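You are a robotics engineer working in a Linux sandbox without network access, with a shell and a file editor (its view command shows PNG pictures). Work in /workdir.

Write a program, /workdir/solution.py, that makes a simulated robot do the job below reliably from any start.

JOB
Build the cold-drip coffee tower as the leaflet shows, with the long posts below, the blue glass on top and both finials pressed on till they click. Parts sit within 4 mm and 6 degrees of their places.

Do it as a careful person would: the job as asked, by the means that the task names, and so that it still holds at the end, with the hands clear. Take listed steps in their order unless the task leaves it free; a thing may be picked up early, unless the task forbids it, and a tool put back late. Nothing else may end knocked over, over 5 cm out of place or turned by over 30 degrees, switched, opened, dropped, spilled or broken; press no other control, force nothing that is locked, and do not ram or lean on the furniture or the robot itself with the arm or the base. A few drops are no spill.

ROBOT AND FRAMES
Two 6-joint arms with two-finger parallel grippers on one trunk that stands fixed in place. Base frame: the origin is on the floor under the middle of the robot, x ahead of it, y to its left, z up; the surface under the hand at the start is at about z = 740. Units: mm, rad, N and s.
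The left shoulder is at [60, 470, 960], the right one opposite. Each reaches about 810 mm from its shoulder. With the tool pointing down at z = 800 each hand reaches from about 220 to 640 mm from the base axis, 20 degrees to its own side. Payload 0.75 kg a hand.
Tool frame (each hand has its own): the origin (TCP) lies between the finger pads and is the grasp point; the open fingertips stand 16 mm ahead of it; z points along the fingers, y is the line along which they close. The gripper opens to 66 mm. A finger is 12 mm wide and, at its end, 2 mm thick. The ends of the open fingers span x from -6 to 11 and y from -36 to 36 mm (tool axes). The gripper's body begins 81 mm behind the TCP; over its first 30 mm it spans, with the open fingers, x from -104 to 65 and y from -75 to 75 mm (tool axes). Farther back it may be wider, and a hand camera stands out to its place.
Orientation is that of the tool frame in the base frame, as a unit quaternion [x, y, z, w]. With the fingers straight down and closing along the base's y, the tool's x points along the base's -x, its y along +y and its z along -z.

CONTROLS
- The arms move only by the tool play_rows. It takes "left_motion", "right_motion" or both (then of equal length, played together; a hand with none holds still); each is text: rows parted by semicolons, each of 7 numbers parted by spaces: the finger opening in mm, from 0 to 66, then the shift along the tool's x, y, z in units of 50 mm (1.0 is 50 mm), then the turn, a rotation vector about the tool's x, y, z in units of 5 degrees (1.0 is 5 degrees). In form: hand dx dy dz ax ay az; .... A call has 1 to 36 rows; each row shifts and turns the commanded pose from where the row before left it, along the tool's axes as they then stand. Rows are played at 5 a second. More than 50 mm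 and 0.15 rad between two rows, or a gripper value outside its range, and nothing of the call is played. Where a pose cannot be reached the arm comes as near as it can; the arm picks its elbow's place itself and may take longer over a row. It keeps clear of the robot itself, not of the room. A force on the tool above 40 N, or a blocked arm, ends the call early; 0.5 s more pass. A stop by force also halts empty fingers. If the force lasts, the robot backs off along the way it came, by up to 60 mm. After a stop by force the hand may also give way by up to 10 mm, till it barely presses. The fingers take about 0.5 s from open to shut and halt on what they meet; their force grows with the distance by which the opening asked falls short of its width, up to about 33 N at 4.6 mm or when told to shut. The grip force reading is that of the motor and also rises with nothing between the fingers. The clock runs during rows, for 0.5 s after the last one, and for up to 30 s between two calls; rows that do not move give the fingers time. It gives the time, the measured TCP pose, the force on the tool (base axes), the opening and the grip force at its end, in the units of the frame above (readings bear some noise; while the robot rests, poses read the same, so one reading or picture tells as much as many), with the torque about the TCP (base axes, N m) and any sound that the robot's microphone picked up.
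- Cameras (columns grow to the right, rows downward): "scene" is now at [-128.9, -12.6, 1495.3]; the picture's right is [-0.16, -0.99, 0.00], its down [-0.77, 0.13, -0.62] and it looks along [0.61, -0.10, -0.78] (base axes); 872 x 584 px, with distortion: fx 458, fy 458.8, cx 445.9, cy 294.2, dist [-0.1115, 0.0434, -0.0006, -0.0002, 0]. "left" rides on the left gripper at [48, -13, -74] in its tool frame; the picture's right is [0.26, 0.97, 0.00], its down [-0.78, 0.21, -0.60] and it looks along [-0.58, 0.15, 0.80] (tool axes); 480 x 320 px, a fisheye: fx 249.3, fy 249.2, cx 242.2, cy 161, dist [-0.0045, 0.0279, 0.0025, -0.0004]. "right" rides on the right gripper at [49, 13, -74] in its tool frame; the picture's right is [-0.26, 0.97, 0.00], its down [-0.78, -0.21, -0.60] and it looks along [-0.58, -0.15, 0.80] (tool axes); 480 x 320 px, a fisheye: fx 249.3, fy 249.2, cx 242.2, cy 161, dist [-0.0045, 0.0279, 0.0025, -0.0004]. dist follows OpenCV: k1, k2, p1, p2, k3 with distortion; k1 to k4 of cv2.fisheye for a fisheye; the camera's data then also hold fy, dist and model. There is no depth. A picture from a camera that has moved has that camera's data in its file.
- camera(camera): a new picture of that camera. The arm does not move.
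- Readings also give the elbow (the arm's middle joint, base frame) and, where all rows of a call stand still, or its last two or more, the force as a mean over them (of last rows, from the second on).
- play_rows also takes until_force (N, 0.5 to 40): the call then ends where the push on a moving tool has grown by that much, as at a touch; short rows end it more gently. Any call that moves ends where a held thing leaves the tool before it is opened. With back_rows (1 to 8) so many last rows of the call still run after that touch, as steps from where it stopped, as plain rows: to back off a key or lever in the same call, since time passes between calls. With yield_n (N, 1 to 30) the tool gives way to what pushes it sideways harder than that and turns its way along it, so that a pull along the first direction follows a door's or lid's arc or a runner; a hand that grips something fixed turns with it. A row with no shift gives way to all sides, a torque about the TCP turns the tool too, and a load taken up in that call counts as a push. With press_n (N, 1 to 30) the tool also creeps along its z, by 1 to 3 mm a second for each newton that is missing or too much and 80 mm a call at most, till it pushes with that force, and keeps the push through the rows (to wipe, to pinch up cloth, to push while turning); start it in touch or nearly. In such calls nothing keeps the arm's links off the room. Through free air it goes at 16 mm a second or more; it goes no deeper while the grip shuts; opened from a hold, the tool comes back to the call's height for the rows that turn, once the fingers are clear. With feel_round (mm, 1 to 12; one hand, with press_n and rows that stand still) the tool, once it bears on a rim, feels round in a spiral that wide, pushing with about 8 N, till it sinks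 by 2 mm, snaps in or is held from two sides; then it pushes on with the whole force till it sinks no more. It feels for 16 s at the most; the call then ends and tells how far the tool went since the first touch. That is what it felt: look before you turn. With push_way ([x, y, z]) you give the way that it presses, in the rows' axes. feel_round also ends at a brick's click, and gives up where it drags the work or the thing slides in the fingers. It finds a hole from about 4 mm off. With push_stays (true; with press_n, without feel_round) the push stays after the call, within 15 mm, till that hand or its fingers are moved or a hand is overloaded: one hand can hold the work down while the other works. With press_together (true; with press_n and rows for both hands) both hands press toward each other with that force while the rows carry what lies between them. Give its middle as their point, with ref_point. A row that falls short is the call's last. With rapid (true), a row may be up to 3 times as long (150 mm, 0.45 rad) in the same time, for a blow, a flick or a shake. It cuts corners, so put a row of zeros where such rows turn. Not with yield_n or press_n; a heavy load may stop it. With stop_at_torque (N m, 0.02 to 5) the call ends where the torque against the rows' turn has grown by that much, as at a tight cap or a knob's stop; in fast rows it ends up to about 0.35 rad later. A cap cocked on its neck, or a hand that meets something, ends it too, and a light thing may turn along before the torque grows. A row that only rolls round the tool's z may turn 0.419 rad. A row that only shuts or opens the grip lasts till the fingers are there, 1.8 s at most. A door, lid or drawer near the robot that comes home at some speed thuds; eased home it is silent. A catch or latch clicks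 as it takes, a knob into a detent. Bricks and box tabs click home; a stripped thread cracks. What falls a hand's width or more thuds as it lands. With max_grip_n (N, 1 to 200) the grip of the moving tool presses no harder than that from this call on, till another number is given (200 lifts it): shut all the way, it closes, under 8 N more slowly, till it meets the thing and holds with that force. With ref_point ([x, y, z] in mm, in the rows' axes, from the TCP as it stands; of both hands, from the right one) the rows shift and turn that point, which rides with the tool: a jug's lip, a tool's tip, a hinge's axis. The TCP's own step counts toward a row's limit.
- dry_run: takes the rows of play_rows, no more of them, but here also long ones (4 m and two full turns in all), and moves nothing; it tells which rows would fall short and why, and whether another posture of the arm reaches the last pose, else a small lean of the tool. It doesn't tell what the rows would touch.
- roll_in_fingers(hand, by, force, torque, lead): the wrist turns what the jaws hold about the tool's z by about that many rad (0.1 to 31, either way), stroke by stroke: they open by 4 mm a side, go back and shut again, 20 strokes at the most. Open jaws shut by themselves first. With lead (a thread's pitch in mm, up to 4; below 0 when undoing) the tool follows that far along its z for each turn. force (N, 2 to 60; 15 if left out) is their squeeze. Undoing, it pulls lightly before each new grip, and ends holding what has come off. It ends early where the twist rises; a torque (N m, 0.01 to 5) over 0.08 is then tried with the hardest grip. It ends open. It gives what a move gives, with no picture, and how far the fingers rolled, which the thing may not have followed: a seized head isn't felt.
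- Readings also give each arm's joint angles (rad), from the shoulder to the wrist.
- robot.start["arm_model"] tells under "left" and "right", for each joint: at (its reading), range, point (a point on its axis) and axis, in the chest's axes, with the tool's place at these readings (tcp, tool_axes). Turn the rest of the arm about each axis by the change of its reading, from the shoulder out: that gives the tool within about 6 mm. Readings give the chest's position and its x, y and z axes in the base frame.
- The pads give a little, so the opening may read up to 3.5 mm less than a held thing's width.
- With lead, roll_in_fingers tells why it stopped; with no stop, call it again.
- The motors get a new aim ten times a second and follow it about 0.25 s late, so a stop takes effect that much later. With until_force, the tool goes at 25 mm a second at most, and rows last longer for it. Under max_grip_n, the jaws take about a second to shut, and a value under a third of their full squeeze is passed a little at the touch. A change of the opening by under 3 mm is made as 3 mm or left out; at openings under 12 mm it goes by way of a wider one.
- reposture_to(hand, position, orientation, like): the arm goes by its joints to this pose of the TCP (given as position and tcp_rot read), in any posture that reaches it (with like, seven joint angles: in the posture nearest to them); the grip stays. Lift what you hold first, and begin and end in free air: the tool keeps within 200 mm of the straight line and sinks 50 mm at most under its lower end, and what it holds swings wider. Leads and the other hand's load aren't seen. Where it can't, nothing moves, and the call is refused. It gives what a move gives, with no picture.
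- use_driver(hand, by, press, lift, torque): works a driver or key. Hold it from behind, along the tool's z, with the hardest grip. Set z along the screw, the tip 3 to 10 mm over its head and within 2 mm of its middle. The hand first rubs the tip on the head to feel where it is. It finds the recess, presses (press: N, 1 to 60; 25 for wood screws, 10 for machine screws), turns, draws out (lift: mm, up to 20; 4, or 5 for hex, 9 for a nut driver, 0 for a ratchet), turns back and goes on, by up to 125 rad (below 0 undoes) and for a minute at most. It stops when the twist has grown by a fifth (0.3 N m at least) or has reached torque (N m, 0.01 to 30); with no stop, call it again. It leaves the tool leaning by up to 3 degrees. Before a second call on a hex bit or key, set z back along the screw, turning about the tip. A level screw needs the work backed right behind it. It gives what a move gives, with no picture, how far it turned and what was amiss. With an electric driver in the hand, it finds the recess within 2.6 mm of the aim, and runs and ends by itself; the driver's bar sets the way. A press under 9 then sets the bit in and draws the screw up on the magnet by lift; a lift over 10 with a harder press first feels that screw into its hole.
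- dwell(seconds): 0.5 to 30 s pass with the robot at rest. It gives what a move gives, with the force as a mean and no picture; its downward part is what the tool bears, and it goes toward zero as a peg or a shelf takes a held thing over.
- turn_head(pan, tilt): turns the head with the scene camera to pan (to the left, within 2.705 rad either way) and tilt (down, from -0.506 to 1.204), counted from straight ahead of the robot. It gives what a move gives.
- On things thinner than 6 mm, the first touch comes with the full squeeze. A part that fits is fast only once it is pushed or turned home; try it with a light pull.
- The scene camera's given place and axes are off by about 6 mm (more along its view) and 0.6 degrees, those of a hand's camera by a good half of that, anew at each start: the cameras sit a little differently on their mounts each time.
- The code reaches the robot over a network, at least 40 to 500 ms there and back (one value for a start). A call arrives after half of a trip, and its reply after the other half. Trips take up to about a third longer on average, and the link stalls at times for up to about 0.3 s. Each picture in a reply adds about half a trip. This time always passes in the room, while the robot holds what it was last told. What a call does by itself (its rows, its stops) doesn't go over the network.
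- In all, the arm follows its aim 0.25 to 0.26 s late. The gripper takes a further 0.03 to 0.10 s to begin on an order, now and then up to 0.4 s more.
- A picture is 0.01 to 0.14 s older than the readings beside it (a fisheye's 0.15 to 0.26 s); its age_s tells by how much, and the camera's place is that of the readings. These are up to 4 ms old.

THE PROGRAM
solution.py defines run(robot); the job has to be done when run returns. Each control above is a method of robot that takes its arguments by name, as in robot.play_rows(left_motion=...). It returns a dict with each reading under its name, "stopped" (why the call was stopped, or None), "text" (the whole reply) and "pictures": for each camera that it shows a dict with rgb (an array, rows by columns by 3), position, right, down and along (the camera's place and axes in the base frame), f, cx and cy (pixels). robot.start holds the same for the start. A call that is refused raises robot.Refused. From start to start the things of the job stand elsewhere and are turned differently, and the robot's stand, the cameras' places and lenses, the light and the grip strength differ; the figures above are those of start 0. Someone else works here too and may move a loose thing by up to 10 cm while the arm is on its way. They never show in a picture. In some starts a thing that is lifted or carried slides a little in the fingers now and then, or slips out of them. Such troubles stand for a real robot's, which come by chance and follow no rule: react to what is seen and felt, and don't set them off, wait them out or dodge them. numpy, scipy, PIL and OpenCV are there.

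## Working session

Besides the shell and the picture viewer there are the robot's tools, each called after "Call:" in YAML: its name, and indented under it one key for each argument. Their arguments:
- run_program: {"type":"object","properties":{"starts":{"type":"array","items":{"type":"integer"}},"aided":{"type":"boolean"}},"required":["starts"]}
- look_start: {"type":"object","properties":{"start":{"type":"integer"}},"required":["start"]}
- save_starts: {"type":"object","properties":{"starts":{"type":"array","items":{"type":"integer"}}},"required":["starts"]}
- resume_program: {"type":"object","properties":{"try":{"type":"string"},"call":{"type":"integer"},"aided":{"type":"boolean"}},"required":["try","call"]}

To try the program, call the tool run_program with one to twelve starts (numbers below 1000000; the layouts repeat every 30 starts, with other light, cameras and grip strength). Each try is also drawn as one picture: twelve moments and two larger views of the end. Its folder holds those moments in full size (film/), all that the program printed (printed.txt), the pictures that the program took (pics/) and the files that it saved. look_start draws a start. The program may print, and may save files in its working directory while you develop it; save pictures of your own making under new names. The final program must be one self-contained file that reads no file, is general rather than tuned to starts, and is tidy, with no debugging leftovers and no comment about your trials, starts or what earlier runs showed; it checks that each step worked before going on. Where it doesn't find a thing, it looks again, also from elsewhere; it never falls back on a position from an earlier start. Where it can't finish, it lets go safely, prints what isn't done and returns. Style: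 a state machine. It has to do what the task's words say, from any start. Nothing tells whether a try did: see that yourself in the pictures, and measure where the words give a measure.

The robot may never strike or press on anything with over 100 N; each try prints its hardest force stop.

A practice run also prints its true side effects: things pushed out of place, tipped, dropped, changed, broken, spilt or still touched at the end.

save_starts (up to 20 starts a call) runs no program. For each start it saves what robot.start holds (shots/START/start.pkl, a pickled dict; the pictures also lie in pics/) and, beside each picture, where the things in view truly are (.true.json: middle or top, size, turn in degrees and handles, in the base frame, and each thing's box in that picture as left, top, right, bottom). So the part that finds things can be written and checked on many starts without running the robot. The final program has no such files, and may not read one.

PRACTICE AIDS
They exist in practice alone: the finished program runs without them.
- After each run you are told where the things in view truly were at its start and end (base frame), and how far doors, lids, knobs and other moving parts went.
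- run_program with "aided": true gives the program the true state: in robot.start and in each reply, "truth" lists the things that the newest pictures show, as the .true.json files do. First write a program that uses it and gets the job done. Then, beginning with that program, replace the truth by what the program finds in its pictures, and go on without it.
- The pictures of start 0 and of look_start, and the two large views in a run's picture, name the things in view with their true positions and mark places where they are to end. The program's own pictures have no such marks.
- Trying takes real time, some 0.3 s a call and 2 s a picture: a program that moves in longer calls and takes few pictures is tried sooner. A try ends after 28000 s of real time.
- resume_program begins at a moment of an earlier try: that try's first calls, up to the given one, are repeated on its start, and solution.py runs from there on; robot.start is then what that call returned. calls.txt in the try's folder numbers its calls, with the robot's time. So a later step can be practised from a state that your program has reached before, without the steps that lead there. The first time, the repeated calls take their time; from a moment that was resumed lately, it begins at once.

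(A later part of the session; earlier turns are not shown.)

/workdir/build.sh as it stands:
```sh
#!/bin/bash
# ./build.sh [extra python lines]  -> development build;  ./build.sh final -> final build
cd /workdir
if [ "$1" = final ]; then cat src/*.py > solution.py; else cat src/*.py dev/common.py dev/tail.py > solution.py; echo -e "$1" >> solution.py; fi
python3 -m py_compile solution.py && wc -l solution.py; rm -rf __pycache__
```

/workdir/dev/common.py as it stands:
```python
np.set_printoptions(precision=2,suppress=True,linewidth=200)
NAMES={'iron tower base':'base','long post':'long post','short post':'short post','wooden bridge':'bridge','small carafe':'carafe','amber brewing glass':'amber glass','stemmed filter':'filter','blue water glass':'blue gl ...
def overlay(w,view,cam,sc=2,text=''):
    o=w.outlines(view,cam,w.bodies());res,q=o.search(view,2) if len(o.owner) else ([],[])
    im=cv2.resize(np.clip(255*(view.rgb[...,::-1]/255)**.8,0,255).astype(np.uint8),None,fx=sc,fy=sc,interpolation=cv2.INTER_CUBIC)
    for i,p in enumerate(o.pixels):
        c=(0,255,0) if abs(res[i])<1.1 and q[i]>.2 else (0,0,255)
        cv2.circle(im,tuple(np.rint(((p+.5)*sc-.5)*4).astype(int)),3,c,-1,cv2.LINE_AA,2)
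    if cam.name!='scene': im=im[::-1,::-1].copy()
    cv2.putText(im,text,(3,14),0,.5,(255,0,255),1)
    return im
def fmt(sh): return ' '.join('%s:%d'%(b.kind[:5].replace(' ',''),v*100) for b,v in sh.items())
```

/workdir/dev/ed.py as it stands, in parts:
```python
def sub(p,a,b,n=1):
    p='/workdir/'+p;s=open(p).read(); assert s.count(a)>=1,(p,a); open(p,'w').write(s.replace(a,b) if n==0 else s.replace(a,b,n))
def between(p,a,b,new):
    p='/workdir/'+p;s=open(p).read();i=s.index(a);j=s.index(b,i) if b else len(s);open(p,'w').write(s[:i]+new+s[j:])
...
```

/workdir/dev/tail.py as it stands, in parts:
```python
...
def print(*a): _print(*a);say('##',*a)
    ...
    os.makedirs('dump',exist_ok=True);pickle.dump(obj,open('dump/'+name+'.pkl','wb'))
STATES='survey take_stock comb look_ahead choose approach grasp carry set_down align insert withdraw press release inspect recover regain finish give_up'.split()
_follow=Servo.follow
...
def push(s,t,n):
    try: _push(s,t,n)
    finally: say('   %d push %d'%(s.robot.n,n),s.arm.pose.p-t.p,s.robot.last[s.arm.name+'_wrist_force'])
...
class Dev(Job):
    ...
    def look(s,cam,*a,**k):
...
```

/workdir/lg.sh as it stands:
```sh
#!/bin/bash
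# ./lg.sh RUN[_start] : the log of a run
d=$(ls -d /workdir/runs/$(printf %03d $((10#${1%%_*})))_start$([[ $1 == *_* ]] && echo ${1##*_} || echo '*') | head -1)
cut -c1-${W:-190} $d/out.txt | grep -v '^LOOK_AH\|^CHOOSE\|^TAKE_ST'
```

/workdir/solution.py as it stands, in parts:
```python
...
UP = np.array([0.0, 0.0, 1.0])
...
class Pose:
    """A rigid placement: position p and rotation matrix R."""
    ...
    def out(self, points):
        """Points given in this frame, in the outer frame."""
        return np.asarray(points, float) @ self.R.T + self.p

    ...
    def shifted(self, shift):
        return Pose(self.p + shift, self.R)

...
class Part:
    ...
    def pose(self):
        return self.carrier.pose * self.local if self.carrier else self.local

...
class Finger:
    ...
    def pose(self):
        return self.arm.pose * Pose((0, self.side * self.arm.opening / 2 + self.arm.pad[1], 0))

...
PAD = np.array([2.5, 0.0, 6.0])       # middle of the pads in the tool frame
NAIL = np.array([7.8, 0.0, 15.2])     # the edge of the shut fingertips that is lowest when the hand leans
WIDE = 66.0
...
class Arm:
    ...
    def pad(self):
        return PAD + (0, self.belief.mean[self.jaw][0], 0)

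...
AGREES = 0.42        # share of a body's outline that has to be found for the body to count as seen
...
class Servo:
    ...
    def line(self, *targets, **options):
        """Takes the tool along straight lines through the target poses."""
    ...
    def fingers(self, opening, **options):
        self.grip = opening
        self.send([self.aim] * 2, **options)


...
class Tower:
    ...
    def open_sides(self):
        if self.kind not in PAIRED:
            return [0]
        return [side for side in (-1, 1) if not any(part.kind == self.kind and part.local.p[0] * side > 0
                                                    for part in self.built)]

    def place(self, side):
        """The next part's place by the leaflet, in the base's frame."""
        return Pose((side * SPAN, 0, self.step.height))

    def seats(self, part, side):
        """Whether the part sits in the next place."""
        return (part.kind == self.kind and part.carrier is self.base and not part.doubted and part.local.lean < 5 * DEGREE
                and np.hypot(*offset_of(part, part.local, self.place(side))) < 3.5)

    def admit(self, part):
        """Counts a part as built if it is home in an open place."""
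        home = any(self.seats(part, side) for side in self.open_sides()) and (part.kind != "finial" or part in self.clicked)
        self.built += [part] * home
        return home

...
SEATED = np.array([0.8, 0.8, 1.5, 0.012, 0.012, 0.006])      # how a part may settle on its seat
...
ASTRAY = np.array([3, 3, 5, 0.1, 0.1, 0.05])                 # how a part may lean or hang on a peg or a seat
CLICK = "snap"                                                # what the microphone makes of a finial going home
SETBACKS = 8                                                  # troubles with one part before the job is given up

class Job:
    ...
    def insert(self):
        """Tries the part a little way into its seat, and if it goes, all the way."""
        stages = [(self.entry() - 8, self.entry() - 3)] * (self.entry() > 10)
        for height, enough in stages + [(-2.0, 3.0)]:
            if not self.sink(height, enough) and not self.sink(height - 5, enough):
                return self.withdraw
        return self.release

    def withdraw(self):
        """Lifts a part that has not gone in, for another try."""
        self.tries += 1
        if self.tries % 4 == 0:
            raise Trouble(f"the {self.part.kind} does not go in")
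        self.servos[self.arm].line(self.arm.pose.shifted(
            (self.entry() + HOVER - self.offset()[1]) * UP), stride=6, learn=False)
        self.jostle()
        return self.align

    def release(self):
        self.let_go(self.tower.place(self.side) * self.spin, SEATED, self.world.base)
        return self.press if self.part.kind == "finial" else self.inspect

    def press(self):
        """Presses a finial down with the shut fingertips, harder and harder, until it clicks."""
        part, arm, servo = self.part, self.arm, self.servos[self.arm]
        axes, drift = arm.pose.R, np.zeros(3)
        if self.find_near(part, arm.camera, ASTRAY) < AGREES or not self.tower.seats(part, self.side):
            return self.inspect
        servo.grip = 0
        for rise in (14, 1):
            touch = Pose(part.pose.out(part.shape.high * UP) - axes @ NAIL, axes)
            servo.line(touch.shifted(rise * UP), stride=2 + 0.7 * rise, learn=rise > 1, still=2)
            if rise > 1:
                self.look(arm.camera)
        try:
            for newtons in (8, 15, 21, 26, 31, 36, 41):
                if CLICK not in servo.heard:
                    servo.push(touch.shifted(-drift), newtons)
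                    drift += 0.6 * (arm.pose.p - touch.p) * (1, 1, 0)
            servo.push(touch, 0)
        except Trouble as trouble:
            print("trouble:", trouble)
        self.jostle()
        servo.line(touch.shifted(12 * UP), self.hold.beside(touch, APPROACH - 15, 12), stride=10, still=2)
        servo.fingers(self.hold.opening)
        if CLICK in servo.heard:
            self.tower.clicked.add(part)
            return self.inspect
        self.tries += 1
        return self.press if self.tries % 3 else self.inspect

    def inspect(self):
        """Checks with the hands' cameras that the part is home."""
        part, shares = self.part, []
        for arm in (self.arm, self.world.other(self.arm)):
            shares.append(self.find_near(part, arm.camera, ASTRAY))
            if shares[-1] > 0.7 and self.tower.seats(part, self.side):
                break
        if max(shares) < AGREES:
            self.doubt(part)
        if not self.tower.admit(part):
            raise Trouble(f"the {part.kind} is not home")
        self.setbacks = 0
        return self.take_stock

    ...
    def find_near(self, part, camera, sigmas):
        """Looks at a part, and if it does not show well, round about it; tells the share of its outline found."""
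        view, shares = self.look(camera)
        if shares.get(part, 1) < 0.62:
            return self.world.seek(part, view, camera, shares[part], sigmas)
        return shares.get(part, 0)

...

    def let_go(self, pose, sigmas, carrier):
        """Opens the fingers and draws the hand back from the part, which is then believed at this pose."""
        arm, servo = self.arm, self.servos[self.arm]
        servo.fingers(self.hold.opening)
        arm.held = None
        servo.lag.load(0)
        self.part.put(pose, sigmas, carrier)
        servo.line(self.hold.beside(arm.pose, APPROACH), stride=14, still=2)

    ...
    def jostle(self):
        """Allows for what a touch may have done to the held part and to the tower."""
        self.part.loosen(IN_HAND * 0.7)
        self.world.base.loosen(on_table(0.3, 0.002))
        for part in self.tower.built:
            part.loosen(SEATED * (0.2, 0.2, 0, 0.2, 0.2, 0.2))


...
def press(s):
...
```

Call:
resume_program:
  try: "021_start5"
  call: 283
  aided: true

```text
start 5: the program ran to its end; ended at 588 s after 14 calls; force stops 0; side effects: tower finial1 is still touched; picture: runs/031_start5/film.png
truly, at the start (base frame, mm): iron tower base middle [395.0, -21.0, 759.0], turned 38.0 degrees; long post middle [560.0, 210.0, 817.0], turned -73.0 degrees; short post middle [590.0, 115.0, 797.0], turned -73.0 degrees; wooden bridge middle [265.0, 199.0, 746.0], turned -77.0 degrees; long post middle [575.0, 162.0, 817.0], turned -73.0 degrees; short post middle [604.0, 67.0, 797.0], turned -73.0 degrees; wooden bridge middle [385.0, 245.0, 746.0], turned -99.0 degrees; small carafe middle [339.0, -453.0, 778.0], turned 122.0 degrees; amber brewing glass middle [409.0, -291.0, 769.0],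 turned -44.0 degrees; stemmed filter middle [299.0, -304.0, 774.0], turned 169.0 degrees; blue water glass middle [517.0, -177.0, 780.0], turned 174.0 degrees; wooden lid middle [236.0, -181.0, 755.0], turned -50.0 degrees; brass finial middle [235.0, 39.0, 752.0], turned 99.0 degrees; brass finial middle [569.0, -16.0, 752.0], turned 87.0 degrees; peg board middle [582.0, 139.0, 752.0], turned -73.0 degrees
truly, at the end (base frame, mm): iron tower base middle [395.0, -21.0, 759.0], turned 38.0 degrees; long post middle [342.0, -63.0, 827.0], turned -119.0 degrees; short post middle [449.0, 21.0, 924.0], turned -82.0 degrees; wooden bridge middle [396.0, -20.0, 871.0], turned -142.0 degrees; long post middle [449.0, 21.0, 827.0], turned -94.0 degrees; short post middle [341.0, -63.0, 924.0], turned -105.0 degrees; wooden bridge middle [395.0, -20.0, 954.0], turned -142.0 degrees; small carafe middle [396.0, -20.0, 798.0], turned 172.0 degrees; amber brewing glass middle [395.0, -20.0, 886.0], turned -18.0 degrees; stemmed filter middle [395.0, -19.0, 895.0], turned -176.0 degrees; blue water glass middle [517.0, -177.0, 780.0], turned 174.0 degrees; wooden lid middle [236.0, -181.0, 755.0], turned -50.0 degrees; brass finial middle [235.0, 39.0, 752.0], turned 99.0 degrees; brass finial middle [448.0, 21.0, 973.0], turned 76.0 degrees; peg board middle [581.0, 139.0, 752.0], turned -73.0 degrees
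```

Call:
resume_program:
  try: "021_start5"
  call: 281
  aided: true

```text
start 5: the program ran to its end; ended at 584 s after 16 calls; force stops 0; side effects: tower bridge1 is still touched; tower finial1 is still touched; picture: runs/032_start5/film.png
truly, at the start (base frame, mm): iron tower base middle [395.0, -21.0, 759.0], turned 38.0 degrees; long post middle [560.0, 210.0, 817.0], turned -73.0 degrees; short post middle [590.0, 115.0, 797.0], turned -73.0 degrees; wooden bridge middle [265.0, 199.0, 746.0], turned -77.0 degrees; long post middle [575.0, 162.0, 817.0], turned -73.0 degrees; short post middle [604.0, 67.0, 797.0], turned -73.0 degrees; wooden bridge middle [385.0, 245.0, 746.0], turned -99.0 degrees; small carafe middle [339.0, -453.0, 778.0], turned 122.0 degrees; amber brewing glass middle [409.0, -291.0, 769.0], turned -44.0 degrees; stemmed filter middle [299.0, -304.0, 774.0], turned 169.0 degrees; blue water glass middle [517.0, -177.0, 780.0], turned 174.0 degrees; wooden lid middle [236.0, -181.0, 755.0], turned -50.0 degrees; brass finial middle [235.0, 39.0, 752.0], turned 99.0 degrees; brass finial middle [569.0, -16.0, 752.0], turned 87.0 degrees; peg board middle [582.0, 139.0, 752.0], turned -73.0 degrees
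truly, at the end (base frame, mm): iron tower base middle [395.0, -21.0, 759.0], turned 38.0 degrees; long post middle [342.0, -63.0, 827.0], turned -119.0 degrees; short post middle [448.0, 20.0, 924.0], turned -82.0 degrees; wooden bridge middle [396.0, -21.0, 871.0], turned -142.0 degrees; long post middle [449.0, 21.0, 827.0], turned -94.0 degrees; short post middle [341.0, -63.0, 924.0], turned -105.0 degrees; wooden bridge middle [395.0, -21.0, 955.0], turned -142.0 degrees; small carafe middle [396.0, -20.0, 798.0], turned 172.0 degrees; amber brewing glass middle [395.0, -20.0, 886.0], turned -18.0 degrees; stemmed filter middle [395.0, -19.0, 895.0], turned -176.0 degrees; blue water glass middle [517.0, -177.0, 780.0], turned 174.0 degrees; wooden lid middle [236.0, -181.0, 755.0], turned -50.0 degrees; brass finial middle [235.0, 39.0, 752.0], turned 99.0 degrees; brass finial middle [448.0, 19.0, 973.0], turned 77.0 degrees; peg board middle [581.0, 139.0, 752.0], turned -73.0 degrees
```

```bash
cd /workdir; for r in 30 31 32; do ./lg.sh ${r}_5 | grep -v 'look\|mv\|PRESS\|^pad' | cut -c1-150 | sed 's/steps.*//'; done
```

```text
VARIANT {'open': 15, 'x': 1.3, 'y': 0, '
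   288 push 8 [0.  0.4 0.9] [-1.8, -3.5, 9.4]
   at 8 0 0 tip fwd 0.5 left 0.3 z 1.0 w 15.8 [('woode', [395.0, -20.0, 954.0], 0), ('brass', [448.0, 21.0, 974.0], 0)]
   290 push 15 [0.1 0.3 0.8] [-1.2, -4.1, 14.2]
   at 15 0 0 tip fwd 0.4 left 0.2 z 0.6 w 16.0 [('woode', [395.0, -20.0, 954.0], 0), ('brass', [448.0, 21.0, 974.0], 0)]
   292 push 21 [0.6 1.  0.7] [1.1, 1.7, 19.7]
   at 21 0 0 tip fwd 1.0 left 0.0 z 0.5 w 16.0 [('woode', [395.0, -20.0, 954.0], 0), ('brass', [448.0, 21.0, 974.0], 0)]
   294 push 26 [1.2 1.2 0.6] [5.3, 6.9, 25.1]
   at 26 0 0 tip fwd 0.7 left -0.4 z 0.3 w 16.5 [('woode', [395.0, -20.0, 954.0], 0), ('brass', [448.0, 21.0, 974.0], 0)]
   extra 296 {'heard': 'snap'}
   296 push 31 [ 1.2  0.9 -0.5] [3.3, 4.3, 27.0]
   at 31 0 0 tip fwd 0.1 left -0.3 z -0.6 w 16.5 [('woode', [395.0, -20.0, 954.0], 0), ('brass', [449.0, 21.0, 973.0], 0)]
END real 97 /workdir/runs/030_start5 True
VARIANT {'open': 18, 'x': 1.3, 'y': 0, '
   288 push 8 [-0.  -0.6 -0.7] [0.0, -1.5, 9.4]
   at 8 0 0 tip fwd -0.1 left -0.5 z -0.6 w 17.5 [('woode', [395.0, -20.0, 954.0], 0), ('brass', [448.0, 21.0, 974.0], 0)]
   290 push 15 [ 0.1 -0.5 -0.8] [-1.7, -2.7, 12.8]
   at 15 0 0 tip fwd 0.3 left -0.3 z -0.7 w 17.5 [('woode', [395.0, -20.0, 954.0], 0), ('brass', [448.0, 21.0, 974.0], 0)]
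   292 push 21 [ 0.4 -0.6 -0.9] [-4.0, -6.4, 16.9]
   at 21 0 0 tip fwd 0.4 left -0.4 z -0.8 w 17.5 [('woode', [396.0, -20.0, 954.0], 0), ('brass', [448.0, 21.0, 974.0], 0)]
   294 push 26 [ 0.8  0.  -1. ] [3.4, 4.2, 22.8]
   at 26 0 0 tip fwd 1.0 left -0.0 z -0.9 w 17.5 [('woode', [396.0, -19.0, 954.0], 0), ('brass', [449.0, 22.0, 974.0], 0)]
   extra 296 {'heard': 'snap'}
   296 push 31 [ 0.8 -0.4 -1.9] [1.7, 2.4, 25.8]
   at 31 0 0 tip fwd 0.2 left -0.2 z -1.8 w 17.5 [('woode', [395.0, -20.0, 954.0], 0), ('brass', [448.0, 21.0, 973.0], 0)]
END real 81 /workdir/runs/031_start5 True
RELEASE [9] call 281 t 0 real 863 
VARIANT {'grip': [8, 14, 19, 23, 27, 31, 35, 39], 'on': 1}
   282 push 8 [-0.7 -0.7 -0.6] [-1.0, -2.3, 8.4]
   at 8 tip fwd -0.7 left 0.3 z -0.4 w 20.2 [('woode', [395.0, -20.0, 955.0], 0), ('brass', [448.0, 20.0, 974.0], 5)]
   284 push 14 [-1.  -0.8 -1.1] [-1.1, -2.7, 12.6]
   at 14 tip fwd -0.2 left -0.0 z -1.2 w 20.2 [('woode', [395.0, -20.0, 955.0], 0), ('brass', [448.0, 20.0, 973.0], 5)]
   286 push 19 [-1.2 -0.8 -1.2] [-2.7, -5.1, 15.9]
   at 19 tip fwd -0.1 left 0.2 z -1.4 w 20.2 [('woode', [395.0, -20.0, 954.0], 0), ('brass', [448.0, 20.0, 973.0], 5)]
   288 push 23 [-1.  -0.4 -1.5] [0.6, -0.2, 19.4]
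   at 23 tip fwd 0.7 left 0.1 z -1.7 w 20.2 [('woode', [396.0, -20.0, 954.0], 0), ('brass', [448.0, 21.0, 973.0], 5)]
   290 push 27 [-0.7 -0.4 -1.6] [-3.1, -3.6, 20.9]
   at 27 tip fwd 0.5 left -0.1 z -1.7 w 20.2 [('woode', [396.0, -20.0, 954.0], 0), ('brass', [449.0, 21.0, 973.0], 5)]
   extra 292 {'heard': 'snap'}
   292 push 31 [-0.6 -0.3 -2.3] [-0.1, -2.2, 24.1]
   at 31 tip fwd 0.3 left -0.1 z -2.6 w 20.2 [('woode', [395.0, -20.0, 954.0], 0), ('brass', [448.0, 20.0, 973.0], 2)]
   294 push 35 [-0.1 -0.3 -2.7] [-4.0, -5.5, 23.7]
   at 35 tip fwd 0.6 left -0.4 z -2.7 w 20.2 [('woode', [395.0, -20.0, 955.0], 0), ('brass', [449.0, 20.0, 973.0], 0)]
   296 push 39 [-0.5 -1.5 -5.9] [2.5, 3.4, 27.1]
   at 39 tip fwd -0.9 left -0.6 z -7.2 w 20.2 [('woode', [395.0, -21.0, 955.0], 0), ('brass', [448.0, 19.0, 973.0], 1)]
END real 983 /workdir/runs/032_start5 True
```

```bash
cd /workdir; cat dev/ed.py dev/rp.py dev/lib.py dev/pal.py; cat crop.py ov.py; ls dev
```

```text
def sub(p,a,b,n=1):
    p='/workdir/'+p;s=open(p).read(); assert s.count(a)>=1,(p,a); open(p,'w').write(s.replace(a,b) if n==0 else s.replace(a,b,n))
def between(p,a,b,new):
    p='/workdir/'+p;s=open(p).read();i=s.index(a);j=s.index(b,i) if b else len(s);open(p,'w').write(s[:i]+new+s[j:])
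M,SH,PA,V,B,W,P,D,J=('src/%s.py'%n for n in '10_math 20_shapes 25_parts 30_view 40_bodies 45_world 50_plan 55_drive 60_job'.split())
from lib import *
_t=open('/workdir/dev/tail.py').read();exec(_t[_t.index('def state_of'):_t.index('def keep')])
def rundir(r): return sorted(glob.glob('/workdir/runs/%03d_start%s'%(int(str(r).split('_')[0]),(str(r).split('_')+['*'])[1])))[0]
def picture(d,n):
    f=[f for f in sorted(glob.glob(d+'/pics/*.png')) if '/000_' not in f][::-1][[int(f[-7:-4]) for f in sorted(glob.glob(d+'/dump/v*.pkl'))][::-1].index(n)];p=json.load(open(f[:-3]+'json'));p['rgb']=cv2.imread(f)[...,::-1].copy();return p
class Dummy:
    def __init__(s,st): s.start=st
def at(r,n):
    """job, camera, view as they were just before picture n was fitted"""
    d=rundir(r);j=Job(Dummy(pickle.load(open(d+'/dump/start.pkl','rb'))));S=pickle.load(open(d+'/dump/v%03d.pkl'%n,'rb'));restore(j,S);w=j.world
    c={c.name:c for c in [w.head]+[a.camera for a in w.arms]}[S['cam']];j.truth=S['truth']
    return j,c,w.open_view(c,picture(d,n))
def views(r): return [int(f[-7:-4]) for f in sorted(glob.glob(rundir(r)+'/dump/v*.pkl'))]
import glob,pickle,json,os,sys,time
_src=''.join(open(f).read() for f in sorted(glob.glob('/workdir/src/*.py')))
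open('/tmp/allsrc.py','w').write(_src)
exec(compile(_src,'/tmp/allsrc.py','exec'))
exec(open('/workdir/dev/common.py').read())
cv2.setNumThreads(1)
def start_truth(s):
    s%=30;T=[]
    for c in('scene','left','right'):
        for t in json.load(open(f'/workdir/shots/{s}/pics/000_{c}.true.json'))['things']:
            if not any(u['name']==t['name'] and u['centre']==t['centre'] for u in T): T.append(t)
    return T
def start_of(s): return pickle.load(open(f'/workdir/shots/{s}/start.pkl','rb'))
def truth_bodies(T):
    return [(NAMES[t['name']],Pose([*t['centre'][:2],740+RACK*(t['foot_top_z'][0]>745)],about_z(np.radians(t['yaw'])))) for t in T if t['name'] in NAMES]
def truth_world(s,start=None):
    w=World(start or start_of(s))
    B=truth_bodies(start_truth(s));ps=[p for k,p in B if k=='long post'];qs=[p for k,p in B if k=='short post']
    B=[(k,p) for k,p in B if k!='board']+[('board',Pose(np.mean([p.p for p in ps+qs],0)*(1,1,0)+(0,0,740),ps[0].R))]
    for k,p in B:
        P=[x for x in w.parts if x.kind==k and x.anchor is None]
        if P: P[0].put(p,on_table(.4,.006))
    return w
def grid(ims,cols,path='/workdir/pics/a.png'):
    ims=list(ims)
    h=max(i.shape[0] for i in ims);w=max(i.shape[1] for i in ims)
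    ims=[cv2.copyMakeBorder(i,0,h-i.shape[0],0,w-i.shape[1],0) for i in ims]
    while len(ims)%cols: ims.append(ims[0]*0)
    cv2.imwrite(path,np.vstack([np.hstack(ims[i:i+cols]) for i in range(0,len(ims),cols)]))
from lib import *
from multiprocessing import Pool
def samples(w,v,c,sh,rng):
    B=w.bodies();BB=[(b.shape,b.pose) for b in B];eye=v.pose.p
    P=[b.pose.out(b.shape.skin[rng.choice(len(b.shape.skin),250)]+rng.normal(size=(250,3))) for b in B if sh.get(b,0)>.25]
    P.append(np.c_[rng.uniform(230,620,150),rng.uniform(-450,330,150),np.full(150,740.)])
    for b in B:
        if b.kind!='finger' and b.pose.p[2]<745: P.append(np.c_[b.pose.p[:2]+rng.normal(size=(25,2))*b.shape.reach*.7,np.full(25,740.)])
    P=np.vstack(P);P=P[v.shows(v.pixels(P))];P=P[~screened(eye,P,w.screens(c)*[1,1,1,1.2])]
    d=unit(P-eye);e1=unit(np.cross(d,[0,1,.1]));e2=np.cross(d,e1);k=1.5/v.focal[0]
    dep,st,ow=(a.reshape(5,-1) for a in cast_all(BB,eye,unit(np.vstack([d,d+k*e1,d-k*e1,d+k*e2,d-k*e2]))))
    ok=(st==st[0]).all(0)&(st[0]!=UNSEEN)&np.array([o<0 or sh.get(B[o],0)>.25 for o in ow[0]],bool)
    T=eye+d*((740-eye[2])/np.minimum(d[:,2],-1e-6))[:,None]
    ok&=(st[0]!=OTHER)|((T[:,0]>200)&(T[:,0]<640)&(T[:,1]>-520)&(T[:,1]<380))
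    px=np.rint(v.pixels(P[ok])).astype(int);S=np.where(st[0]==OTHER,TOP,st[0])[ok];F=colour_features(v.rgb[px[:,1],px[:,0]]/v.white)
    keep=np.concatenate([rng.permutation(np.flatnonzero(S==s))[:60] for s in range(10)]).astype(int)
    return np.c_[S,F][keep]
def job(s):
    rng=np.random.default_rng(s);out=[];st=start_of(s);w=truth_world(s,st);cams={c.name:c for c in [w.head]+[a.camera for a in w.arms]};rep=[]
    for n in('scene','left','right'):
        v=w.open_view(cams[n],st['pictures'][n]);sh=w.fit(v,cams[n]);rep+=[(b.kind,x) for b,x in sh.items()]
        if np.mean([x for b,x in sh.items() if b.kind!='finger'] or [1])>.5: out.append(samples(w,v,cams[n],sh,rng))
    if s in(0,3,8,21):
        L=pickle.load(open(f'../runs/010_start{s}/log.pkl','rb'));w=truth_world(s,L['start']);cams={c.name:c for c in [w.head]+[a.camera for a in w.arms]}
        for l in [l for l in L['log'] if l['kind']=='pic'][::4]:
            for a in w.arms: a.read(l['r']);w.belief.forget(a.slop);w.belief.loosen(a.slop,SLOP)
            c=cams[l['c']];v=w.open_view(c,l['pic']);sh=w.fit(v,c);out.append(samples(w,v,c,sh,rng)[::2])
    return np.vstack(out),rep
def train(X):
    rng=np.random.default_rng(0);rows=[];names='TOP IRON BRASS WALNUT BEECH AMBER BLUE CLEAR BLACK STEEL'.split()
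    for s,K in enumerate((2,2,3,2,2,3,2,2,2,2)):
        F=X[X[:,0]==s,1:];best=None
        for tr in range(4):
            m=F[rng.choice(len(F),K)];C=np.array([np.cov(F.T)]*K);pi=np.ones(K)/K
            for it in range(40):
                d=np.array([(((F-m[k])@np.linalg.inv(C[k]))*(F-m[k])).sum(1) for k in range(K)])
                L=pi[:,None]*.0695/np.sqrt(np.linalg.det(C))[:,None]*(1+d/8)**-5.5;tot=L.sum(0)+.02;r=L/tot;u=r*11/(8+d)
                pi=r.sum(1)/r.sum();m=u@F/u.sum(1)[:,None];C=np.array([((F-m[k]).T*u[k])@(F-m[k])/r[k].sum()+np.diag([.03,.008,.008])**2 for k in range(K)])
            if best is None or np.log(tot).sum()>best[0]: best=(np.log(tot).sum(),pi,m,C)
        for p,mm,c in zip(*best[1:]):
            Lc=np.linalg.cholesky(c*1.15);rows.append('    (%s, %.2f, (%s), (%s)),'%(names[s],p,', '.join('%.3f'%x for x in mm),', '.join('%.3f'%x for x in Lc[np.tril_indices(3)])))
    open('../src/28_palette.py','w').write('\n# Colour clusters of each stuff: share, mean and the lower triangle of the covariance\'s root.\nPALETTE = (\n'+'\n'.join(rows)+'\n)\n')
if __name__=='__main__':
    R=Pool(2).map(job,range(30),1);X=np.vstack([r[0] for r in R]);np.save('pal0.npy',X);print(np.bincount(X[:,0].astype(int)))
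    rep=sum((r[1] for r in R),[])
    for k in sorted({k for k,_ in rep}): print(k,np.percentile([x for kk,x in rep if kk==k],[3,10,25,50]))
    train(np.vstack([np.load(f) for f in glob.glob('pal*.npy')]))
import sys;sys.path.insert(0,'/workdir/dev')
from rp import *
# crop.py run kind n1 n2 ... : magnified crops round a part after the fit, raw beside overlay
def crop(w,v,c,p,S=420,raw=False):
    px=v.pixels(p.pose.out(p.shape.points));lo,hi=px.min(0),px.max(0);m=(lo+hi)/2;h=max(hi-lo)/2+8;sc=S/(2*h)
    A=np.array([[sc,0,S/2-sc*m[0]],[0,sc,S/2-sc*m[1]]]);im=cv2.warpAffine(np.clip(255*(v.rgb[...,::-1]/255)**.65,0,255).astype(np.uint8),A,(S,S),flags=cv2.INTER_CUBIC)
    if not raw:
        o=w.outlines(v,c,[b for b in w.bodies() if b is p or b.kind=='finger'],2.0);res,q=o.search(v,2)
        for i,x in enumerate(o.pixels): cv2.circle(im,tuple(np.rint((A@[*x,1])*4).astype(int)),5,(0,255,0) if abs(res[i])<1.1 and q[i]>.2 else (255,0,255) if q[i]>.2 else (0,0,255),-1,cv2.LINE_AA,2)
    return im if c.name=='scene' else im[::-1,::-1].copy()
if __name__=='__main__':
    ims=[]
    for a in sys.argv[2:]:
        r,n=a.split(':');j,c,v=at(r,int(n));w=j.world;sh=w.fit(v,c)
        p=j.part if j.part and j.part.kind.startswith(sys.argv[1]) else max([p for p in w.parts if p.kind.startswith(sys.argv[1])],key=lambda p:sh.get(p,-1))
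        im=np.vstack([crop(w,v,c,p,raw=True),crop(w,v,c,p)]);cv2.putText(im,'%s %d'%(a,100*sh.get(p,-.01)),(3,14),0,.5,(255,0,255),1);ims.append(im)
    cv2.imwrite('/workdir/pics/a.png',np.hstack(ims))
import sys,glob,cv2,numpy as np
# ov.py run cols scale n1 n2 ...   (rN = raw picture)
d=sorted(glob.glob('/workdir/runs/%03d_start%s'%(int(sys.argv[1].split('_')[0]),(sys.argv[1].split('_')+['*'])[1])))[0];cols=int(sys.argv[2]);sc=float(sys.argv[3]);ims=[]
for n in sys.argv[4:]:
    if n[0]=='r':
        f=[f for f in sorted(glob.glob(d+'/pics/*.png')) if '/000_' not in f][::-1][[int(f[-7:-4]) for f in sorted(glob.glob(d+'/dump/v*.pkl'))][::-1].index(int(n[1:]))];im=cv2.imread(f)
        if 'scene' not in f: im=cv2.resize((255*(im[::-1,::-1]/255.)**.8).astype(np.uint8),None,fx=2,fy=2,interpolation=cv2.INTER_CUBIC)
    elif n[0]=='f': im=cv2.imread(sorted(glob.glob(d+'/film/*'))[int(n[1:])])
    else: im=cv2.imread(d+'/ov/%03d.jpg'%int(n))
    ims.append(cv2.resize(im,(int(960*sc),int(640*sc)),interpolation=cv2.INTER_AREA))
while len(ims)%cols: ims.append(ims[0]*0)
cv2.imwrite('/workdir/pics/a.png',np.vstack([np.hstack(ims[i:i+cols]) for i in range(0,len(ims),cols)]))
ba.pkl
ba.py
cal.pkl
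cal.py
cal2.py
common.py
diag.py
e1.py
e2.py
e3.py
e4.py
e5.py
e6.py
ed.py
fake.py
fing.pkl
fing.py
fing2.py
head0.py
head1.py
kin.py
lib.py
mv.py
pal.py
pal0.npy
queue.json
rect.py
rp.py
sv.py
t1.py
t10.py
t11.py
t12.py
t13.py
t2.py
t3.py
t4.py
t5.py
t6.py
t7.py
t8.py
t9.py
tail.py
x_press.py
```

```bash
cd /workdir; cat > /tmp/e.py <<'EOF'
import sys;sys.path.insert(0,'/workdir/dev')
from ed import *
between(J,'        return self.release\n\n    def withdraw','\n\n    def withdraw','        return self.press if self.part.kind == "finial" else self.release')
between(J,'    def release(self):','    def inspect(self):','''    def press(self):
        """Presses the held finial down until it clicks, or slides in the fingers."""
        self.bear_down(self.arm.pose, (12, 19, 25, 31, 36))
        return self.release

    def release(self):
        self.let_go(self.tower.place(self.side) * self.spin, SEATED, self.world.base)
        self.tries = 0
        return self.inspect if self.tower.fast(self.part) else self.tamp

    def tamp(self):
        """Presses a finial that has not clicked with the ends of the fingers, set a little narrower than its head."""
        part, arm, servo = self.part, self.arm, self.servos[self.arm]
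        if self.find_near(part, arm.camera, ASTRAY) < AGREES or not self.tower.seats(part, self.side):
            return self.inspect
        axes, servo.grip = arm.pose.R, STRADDLE
        nail = NAIL + (1.2 * ((self.tries + 1) % 3 - 1), arm.pad[1], 0)
        for rise in (12, 0):
            touch = Pose(part.pose.out(part.shape.high * UP) - axes @ nail, axes)
            servo.line(touch.shifted(rise * UP), stride=3 + 0.6 * rise, learn=rise > 0, still=2)
            if rise:
                self.look(arm.camera)
        self.bear_down(touch, (12, 20, 27, 33, 39, 44))
        self.let_go(part.local, SEATED, self.world.base)
        self.tries += 1
        return self.inspect if self.tower.fast(part) or self.tries == 3 else self.tamp

''')
sub(J,'''    def let_go(self, pose''','''    def bear_down(self, touch, forces):
        """Pushes down from the touch with one force after another until there is a click or the hand sinks."""
        arm, servo, drift = self.arm, self.servos[self.arm], np.zeros(3)
        try:
            for newtons in forces:
                if CLICK in servo.heard or touch.p[2] - arm.pose.p[2] > 4:
                    break
                servo.push(touch.shifted(-drift), newtons)
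                drift += 0.6 * (arm.pose.p - touch.p) * (1, 1, 0)
            servo.push(arm.pose, 0)
        except Trouble as trouble:
            print("trouble:", trouble)
        self.jostle()
        if CLICK in servo.heard:
            self.tower.clicked.add(self.part)

    def let_go(self, pose''')
sub(J,'''        home = any(self.seats(part, side) for side in self.open_sides()) and (part.kind != "finial" or part in self.clicked)
''','''        home = self.fast(part) and any(self.seats(part, side) for side in self.open_sides())
''')
sub(J,'''    def admit(self, part):''','''    def fast(self, part):
        return part.kind != "finial" or part in self.clicked

    def admit(self, part):''')
sub(J,'''SETBACKS = 8 ''','''STRADDLE = 16.0                                               # the opening at which the fingers' ends bear on a finial
SETBACKS = 8 ''')
sub(B,'NAIL = np.array([7.8, 0.0, 15.2])     # the edge of the shut fingertips that is lowest when the hand leans','NAIL = np.array([9.0, 0.0, 14.6])     # the corner of the fingers\' ends that is lowest when the hand leans')
sub('dev/tail.py','withdraw press release','withdraw press tamp release')
EOF
python3 /tmp/e.py; ./build.sh "STOP_AT=11\nRESUME=('021_start5','s283_press')\nJob.press=Job.tamp"; grep -n "return self.press" solution.py
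```

```text
2234 solution.py
1807:        return self.press if self.part.kind == "finial" else self.release
```

```bash
cd /workdir; sed -i 's/NAIL = np.array(\[9.0, 0.0, 14.6\])/NAIL = np.array([9.6, 0.0, 15.3])/' src/40_bodies.py; cp runs/021_start5/dump/s283_press.pkl runs/021_start5/dump/s283_tamp.pkl; ./build.sh "RESUME=('021_start5','s283_tamp')"
```

```text
2232 solution.py
```

Call:
resume_program:
  try: "021_start5"
  call: 283
  aided: true

```text
start 5: the program ran to its end; ended at 848 s after 140 calls; force stops 0; side effects: none; picture: runs/033_start5/film.png
truly, at the start (base frame, mm): iron tower base middle [395.0, -21.0, 759.0], turned 38.0 degrees; long post middle [560.0, 210.0, 817.0], turned -73.0 degrees; short post middle [590.0, 115.0, 797.0], turned -73.0 degrees; wooden bridge middle [265.0, 199.0, 746.0], turned -77.0 degrees; long post middle [575.0, 162.0, 817.0], turned -73.0 degrees; short post middle [604.0, 67.0, 797.0], turned -73.0 degrees; wooden bridge middle [385.0, 245.0, 746.0], turned -99.0 degrees; small carafe middle [339.0, -453.0, 778.0], turned 122.0 degrees; amber brewing glass middle [409.0, -291.0, 769.0], turned -44.0 degrees; stemmed filter middle [299.0, -304.0, 774.0], turned 169.0 degrees; blue water glass middle [517.0, -177.0, 780.0], turned 174.0 degrees; wooden lid middle [236.0, -181.0, 755.0], turned -50.0 degrees; brass finial middle [235.0, 39.0, 752.0], turned 99.0 degrees; brass finial middle [569.0, -16.0, 752.0], turned 87.0 degrees; peg board middle [582.0, 139.0, 752.0], turned -73.0 degrees
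truly, at the end (base frame, mm): iron tower base middle [395.0, -21.0, 759.0], turned 38.0 degrees; long post middle [342.0, -63.0, 827.0], turned -119.0 degrees; short post middle [449.0, 21.0, 924.0], turned -81.0 degrees; wooden bridge middle [396.0, -20.0, 871.0], turned -142.0 degrees; long post middle [449.0, 21.0, 827.0], turned -94.0 degrees; short post middle [341.0, -63.0, 924.0], turned -105.0 degrees; wooden bridge middle [395.0, -21.0, 954.0], turned -142.0 degrees; small carafe middle [396.0, -20.0, 798.0], turned 172.0 degrees; amber brewing glass middle [395.0, -20.0, 886.0], turned -18.0 degrees; stemmed filter middle [396.0, -20.0, 895.0], turned -176.0 degrees; blue water glass middle [395.0, -21.0, 980.0], turned -172.0 degrees; wooden lid middle [395.0, -21.0, 1028.0], turned -132.0 degrees; brass finial middle [341.0, -63.0, 973.0], turned -10.0 degrees; brass finial middle [449.0, 21.0, 973.0], turned 82.0 degrees; juice beaker middle [345.0, 855.0, 773.0], turned -90.0 degrees
the tower is built
```

```bash
cd /workdir; ./lg.sh 33_5 | grep -v 'find ' | cut -c1-190 | grep -v ' mv '
```

```text
TAMP [9] call 283 t 0 real 2 
   284 look R finia 88 | err [-3.3  4.9  0.2] tilt 0 | mean 94 of 6 
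   286 look R finia 84 | err [-3.5  4.8  0.2] tilt 0 | mean 97 of 6 
   288 push 12 [ 0.3  0.4 -0.6] [2.9, 3.0, 13.6]
   289 push 20 [ 0.4 -0.7 -1.9] [-0.2, -1.8, 15.9]
   290 push 27 [ 1.2 -1.6 -2.7] [-1.9, -2.9, 21.1]
   291 push 33 [ 2.2 -2.8 -2.8] [1.1, -1.6, 24.3]
   292 push 39 [ -0.7  -4.3 -25.3] [1.1, 0.7, 18.8]
   293 push 0 [-0.4 -0.3  0.5] [-0.5, -0.8, -1.1]
TAMP [9] call 295 t 589 real 80 
   296 look R finia 85 | err [-2.7  4.8 -0. ] tilt 0 | mean 87 of 6 bridg:57
   298 look R finia 82 | err [-2.8  4.8  0.1] tilt 0 | mean 94 of 6 
   300 push 12 [-0.9 -0.7 -1.4] [0.3, 1.1, 10.8]
   301 push 20 [-1.6 -0.4 -1.8] [-1.3, -1.4, 16.0]
   302 push 27 [-3.6  0.2 -2.2] [-4.5, -6.5, 19.4]
   303 push 33 [-4.5  1.4 -2.3] [-3.3, -4.7, 23.6]
   304 push 39 [-6.3  2.7 -2.5] [-2.1, -0.3, 29.6]
   305 push 44 [-8.5  4.6 -2.7] [-4.2, -3.6, 32.2]
   306 push 0 [ 0.7 -0.   1.7] [-1.8, -1.2, -0.7]
TAMP [9] call 308 t 615 real 164 
   309 look R finia 90 | err [-4.   4.6  0.6] tilt 0 | mean 96 of 6 
   311 look R finia 88 | err [-4.1  4.6  0.5] tilt 0 | mean 95 of 6 
   313 push 12 [0.5 0.1 0. ] [2.8, 1.5, 12.3]
   314 push 20 [ 0.8 -0.  -0.1] [1.9, 1.5, 18.6]
   315 push 27 [ 0.9 -0.7 -0.5] [1.3, 0.2, 22.3]
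   extra 316 {'heard': 'snap'}
   316 push 33 [ 1.  -1.7 -1.1] [-0.1, 1.0, 25.3]
   317 push 0 [0.3 0.2 0.4] [2.1, 1.3, 1.2]
INSPECT [9] call 319 t 637 real 227 
   320 look R finia 85 | err [-4.2  4.2  0.8] tilt 0 | mean 96 of 6 
   seated finial [-0.2 -0.5 -0. ] lean 0.2
   321 look S finia 85 | err [-3.8  4.7  0.4] tilt 0 | mean 90 of 16 
APPROACH [10] call 321 t 637 real 234 finial right pitch 10 w 21 side -1 stop None at [231.8  43.1 740. ]
   323 look R finia 97 | err [-3.2  4.2  0. ] tilt 0 | mean 85 of 3 
   325 look R finia 97 | err [-3.2  4.2  0. ] tilt 0 | mean 93 of 3 
GRASP [10] call 326 t 654 real 253 
   329 look R finia 78 | err [-3.   5.   0.6] tilt 0 | mean 84 of 3 
CARRY [10] call 329 t 658 real 260 
ALIGN [10] call 331 t 669 real 279 
   332 look R finia 67 off [ 1.2 -1.9 34.4] (2.2) sig [0.7 0.6 1. ] lean 1.1 inhand [-0.7 -0.1 -0.3] | err [-2.6  4.9  0.2] tilt 1 | mean 80 of 10 long:26
   333 look L finia 65 off [ 0.8 -2.3 35.2] (2.4) sig [0.4 0.4 0.5] lean 0.9 inhand [-0.2  0.  -1.2] | err [-3.   4.5  1. ] tilt 1 | mean 84 of 17 finge:57
   335 look R finia 70 off [ 0.7 -1.3 18.6] (1.5) sig [0.4 0.4 0.5] lean 0.6 inhand [-0.2  0.  -1.2] | err [-3.1  4.5  1.4] tilt 0 | mean 80 of 11 long:29
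   336 look L finia 62 off [ 0.7 -1.3 18.7] (1.5) sig [0.4 0.3 0.4] lean 0.7 inhand [-0.2  0.  -1.3] | err [-3.2  4.4  1.5] tilt 0 | mean 86 of 17 
INSERT [10] call 336 t 674 real 295 
   338 look R finia 67 off [-0.1  0.1  4.1] (0.2) sig [0.6 0.5 0.8] lean 0.4 inhand [-0.3  0.1 -1.1] | err [-3.2  4.8  0.9] tilt 0 | mean 80 of 11 long:40 short:53
   339 look L finia 27 off [-0.2  0.   4.1] (0.2) sig [0.6 0.5 0.8] lean 0.4 inhand [-0.3  0.1 -1.1] | err [-3.1  4.8  0.9] tilt 0 | mean 79 of 18 finia:27 filte:0
   341 look R finia 59 off [-0.   0.7  1.1] (0.7) sig [0.8 0.7 0.9] lean 0.8 inhand [-0.1  0.2 -1.2] | err [-2.8  4.6  0.9] tilt 1 | mean 76 of 11 long:33 short:33 finia:59
      seek finial 59 -> 72 moved [ 0.7 -0.2 -2.4] turned 13.3
   342 look L finia 79 off [-1.4 -1.1  1.2] (1.8) sig [0.7 0.6 0.5] lean 11.6 inhand [-1.4  0.4 -0.6] | err [-2.7  4.8  0.8] tilt 0 | mean 83 of 18 filte:0
PRESS [10] call 342 t 683 real 340 
   343 push 12 [-0.1 -0.7 -0.4] [3.5, 4.6, 15.1]
   344 push 19 [-0.6 -1.6 -0.4] [-1.1, -2.5, 17.4]
   345 push 25 [-1.  -2.  -0.5] [-3.9, -4.7, 18.4]
   346 push 31 [-1.5 -2.3 -6. ] [-1.7, -3.9, 17.8]
   347 push 0 [-0.2 -0.6  1.2] [-3.1, -4.7, -2.7]
RELEASE [10] call 347 t 696 real 397 
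TAMP [10] call 349 t 700 real 405 
   350 look R finia 78 | err [-2.8  4.7  0.9] tilt 0 | mean 84 of 13 long:11
   352 look R finia 74 | err [-2.9  4.6  0.9] tilt 0 | mean 84 of 11 short:41
   354 push 12 [ 0.1  0.6 -1.5] [0.8, 1.8, 13.0]
   355 push 20 [ 0.2  0.1 -1.7] [4.9, 4.9, 18.6]
   356 push 27 [ 1.8 -2.3 -3.1] [-1.9, -4.2, 19.5]
   357 push 33 [ 3.1 -3.6 -3.2] [-0.1, -3.1, 23.8]
   358 push 39 [ 4.2 -5.4 -3.3] [-1.3, -3.8, 27.7]
   359 push 44 [ 4.9 -7.2 -3. ] [-3.6, -8.6, 27.5]
   360 push 0 [-0.  -0.   1.2] [-2.1, -2.0, -0.6]
TAMP [10] call 362 t 725 real 501 
   363 look R finia 79 | err [-2.1  4.4  0.7] tilt 0 | mean 83 of 13 long:29 short:27
   365 look R finia 81 | err [-2.2  4.3  0.7] tilt 0 | mean 85 of 11 short:29
   367 push 12 [-0.5 -0.6 -1.6] [1.8, 2.5, 12.7]
   368 push 20 [-0.7 -1.6 -1.8] [-1.3, -1.9, 16.6]
   369 push 27 [-0.9 -2.2 -1.6] [-2.9, -4.6, 19.3]
   extra 370 {'heard': 'snap'}
   370 push 33 [-0.9 -2.6 -2.8] [-3.9, -5.7, 26.1]
   371 push 0 [0.1 0.4 2.4] [-0.3, 0.0, -0.6]
INSPECT [10] call 373 t 747 real 572 
   374 look R finia 83 | err [-2.6  4.1  1.6] tilt 0 | mean 82 of 14 long:29 short:50
   seated finial [-0.1  0.5  0.8] lean 0.2
   375 look S finia 86 | err [-2.5  4.6  0.5] tilt 0 | mean 89 of 17 
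APPROACH [11] call 375 t 747 real 579 blue glass right pitch 30 w 58 side 0 stop None at [ 515.2 -171.   740. ]
   377 look R blue  96 | err [-1.9  6.   0. ] tilt 0 | mean 90 of 6 
   379 look R blue  95 | err [-1.9  6.   0. ] tilt 0 | mean 93 of 5 
GRASP [11] call 380 t 760 real 599 
   383 look R blue  79 | err [-2.8  5.1 -0. ] tilt 0 | mean 86 of 4 
CARRY [11] call 383 t 764 real 609 
ALIGN [11] call 385 t 772 real 624 
   386 look R blue  88 off [ 1.4 -1.6 44.1] (2.1) sig [0.7 0.6 0.6] lean 0.5 inhand [ 1.1 -0.1 -1.7] | err [-4.   3.4  1.3] tilt 1 | mean 95 of 6 
   387 look L blue  80 off [ 1.7 -1.2 43.6] (2.1) sig [0.4 0.4 0.3] lean 0.5 inhand [ 0.6 -0.2 -0.9] | err [-3.7  3.9  0.8] tilt 0 | mean 86 of 13 finia:54
   389 look R blue  93 off [ 0.8 -0.9 27.4] (1.2) sig [0.4 0.4 0.4] lean 0.4 inhand [ 0.7 -0.3 -1. ] | err [-3.8  4.3  0.6] tilt 0 | mean 96 of 5 
   390 look L blue  83 off [ 0.9 -0.9 27.2] (1.2) sig [0.3 0.3 0.3] lean 0.3 inhand [ 0.5 -0.3 -0.8] | err [-3.6  4.4  0.4] tilt 0 | mean 86 of 13 
INSERT [11] call 390 t 777 real 643 
   392 look R blue  89 off [ 1.  -0.1 13. ] (1.0) sig [0.7 0.6 0.6] lean 0.5 inhand [ 0.9 -0.4 -0.8] | err [-3.5  4.   0.2] tilt 0 | mean 92 of 5 
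   393 look L blue  93 off [ 1.1  0.1 12.5] (1.1) sig [0.5 0.4 0.3] lean 0.3 inhand [ 0.6 -0.5 -0.3] | err [-2.3  4.3  0.7] tilt 0 | mean 88 of 13 finia:59 finia:53
   395 look R blue  90 off [ 0.4  0.8 -0.7] (0.9) sig [0.7 0.7 0.6] lean 0.7 inhand [ 0.7 -0.5 -0.5] | err [-3.1  3.8  0.4] tilt 0 | mean 94 of 5 
   396 look L blue  85 off [ 0.2  0.7 -0.7] (0.7) sig [0.5 0.5 0.4] lean 0.4 inhand [ 0.3 -0.6 -0.2] | err [-2.8  4.   0.5] tilt 0 | mean 88 of 13 
RELEASE [11] call 396 t 786 real 684 
INSPECT [11] call 398 t 792 real 700 
   399 look R blue  91 | err [-3.3  4.7  0.7] tilt 0 | mean 92 of 8 
   seated blue glass [-0.3  0.3 -0.5] lean 0.0
   400 look S blue  94 | err [-3.3  5.   0.5] tilt 0 | mean 89 of 15 
APPROACH [12] call 400 t 792 real 708 lid right pitch 20 w 17 side 0 stop None at [ 234.1 -177.3  740. ]
   402 look R lid 88 | err [-1.8  3.7  0. ] tilt 0 | mean 82 of 6 
   404 look R lid 84 | err [-1.8  3.7  0. ] tilt 0 | mean 88 of 5 
GRASP [12] call 405 t 808 real 731 
   408 look R lid 86 | err [-1.7  4.6 -0.2] tilt 0 | mean 89 of 5 
CARRY [12] call 408 t 811 real 738 
ALIGN [12] call 410 t 821 real 755 
   411 look R lid 77 off [ 1.3  0.6 32. ] (1.5) sig [0.5 0.4 0.7] lean 0.6 inhand [ 2.3 -0.  -0.8] | err [-3.1  5.5  0.3] tilt 0 | mean 84 of 6 
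   412 look L lid 60 off [ 1.   0.2 32.9] (1.0) sig [0.3 0.3 0.3] lean 0.4 inhand [ 2.5 -0.1 -1.3] | err [-3.3  4.3  1.2] tilt 0 | mean 86 of 10 finge:51
   414 look R lid 77 off [ 0.9 -0.5 15.1] (1.0) sig [0.3 0.3 0.4] lean 0.1 inhand [ 2.5 -0.1 -1.3] | err [-3.5  4.5  0.4] tilt 0 | mean 90 of 5 
   415 look L lid 66 off [ 0.9 -0.6 15.5] (1.0) sig [0.3 0.3 0.3] lean 0.2 inhand [ 2.5 -0.1 -1.4] | err [-3.5  4.4  0.8] tilt 0 | mean 84 of 9 finge:45
INSERT [12] call 415 t 826 real 772 
   417 look R lid 78 off [ 0.2 -0.2  0.7] (0.2) sig [0.5 0.4 0.6] lean 0.2 inhand [ 2.4 -0.  -1. ] | err [-3.3  4.7 -0. ] tilt 0 | mean 89 of 6 
   418 look L lid 87 off [ 0.1 -0.2  0.8] (0.3) sig [0.3 0.3 0.3] lean 0.2 inhand [ 2.3 -0.  -1. ] | err [-3.3  4.7  1.1] tilt 0 | mean 85 of 9 finge:41
RELEASE [12] call 418 t 831 real 804 
INSPECT [12] call 420 t 837 real 825 
   421 look R lid 84 | err [-3.1  4.7  0.4] tilt 0 | mean 95 of 7 
   seated lid [-0.1  0.1  0.1] lean 0.4
FINISH [13] call 421 t 837 real 827 
## the tower is built
END real 837 /workdir/runs/033_start5 True
```

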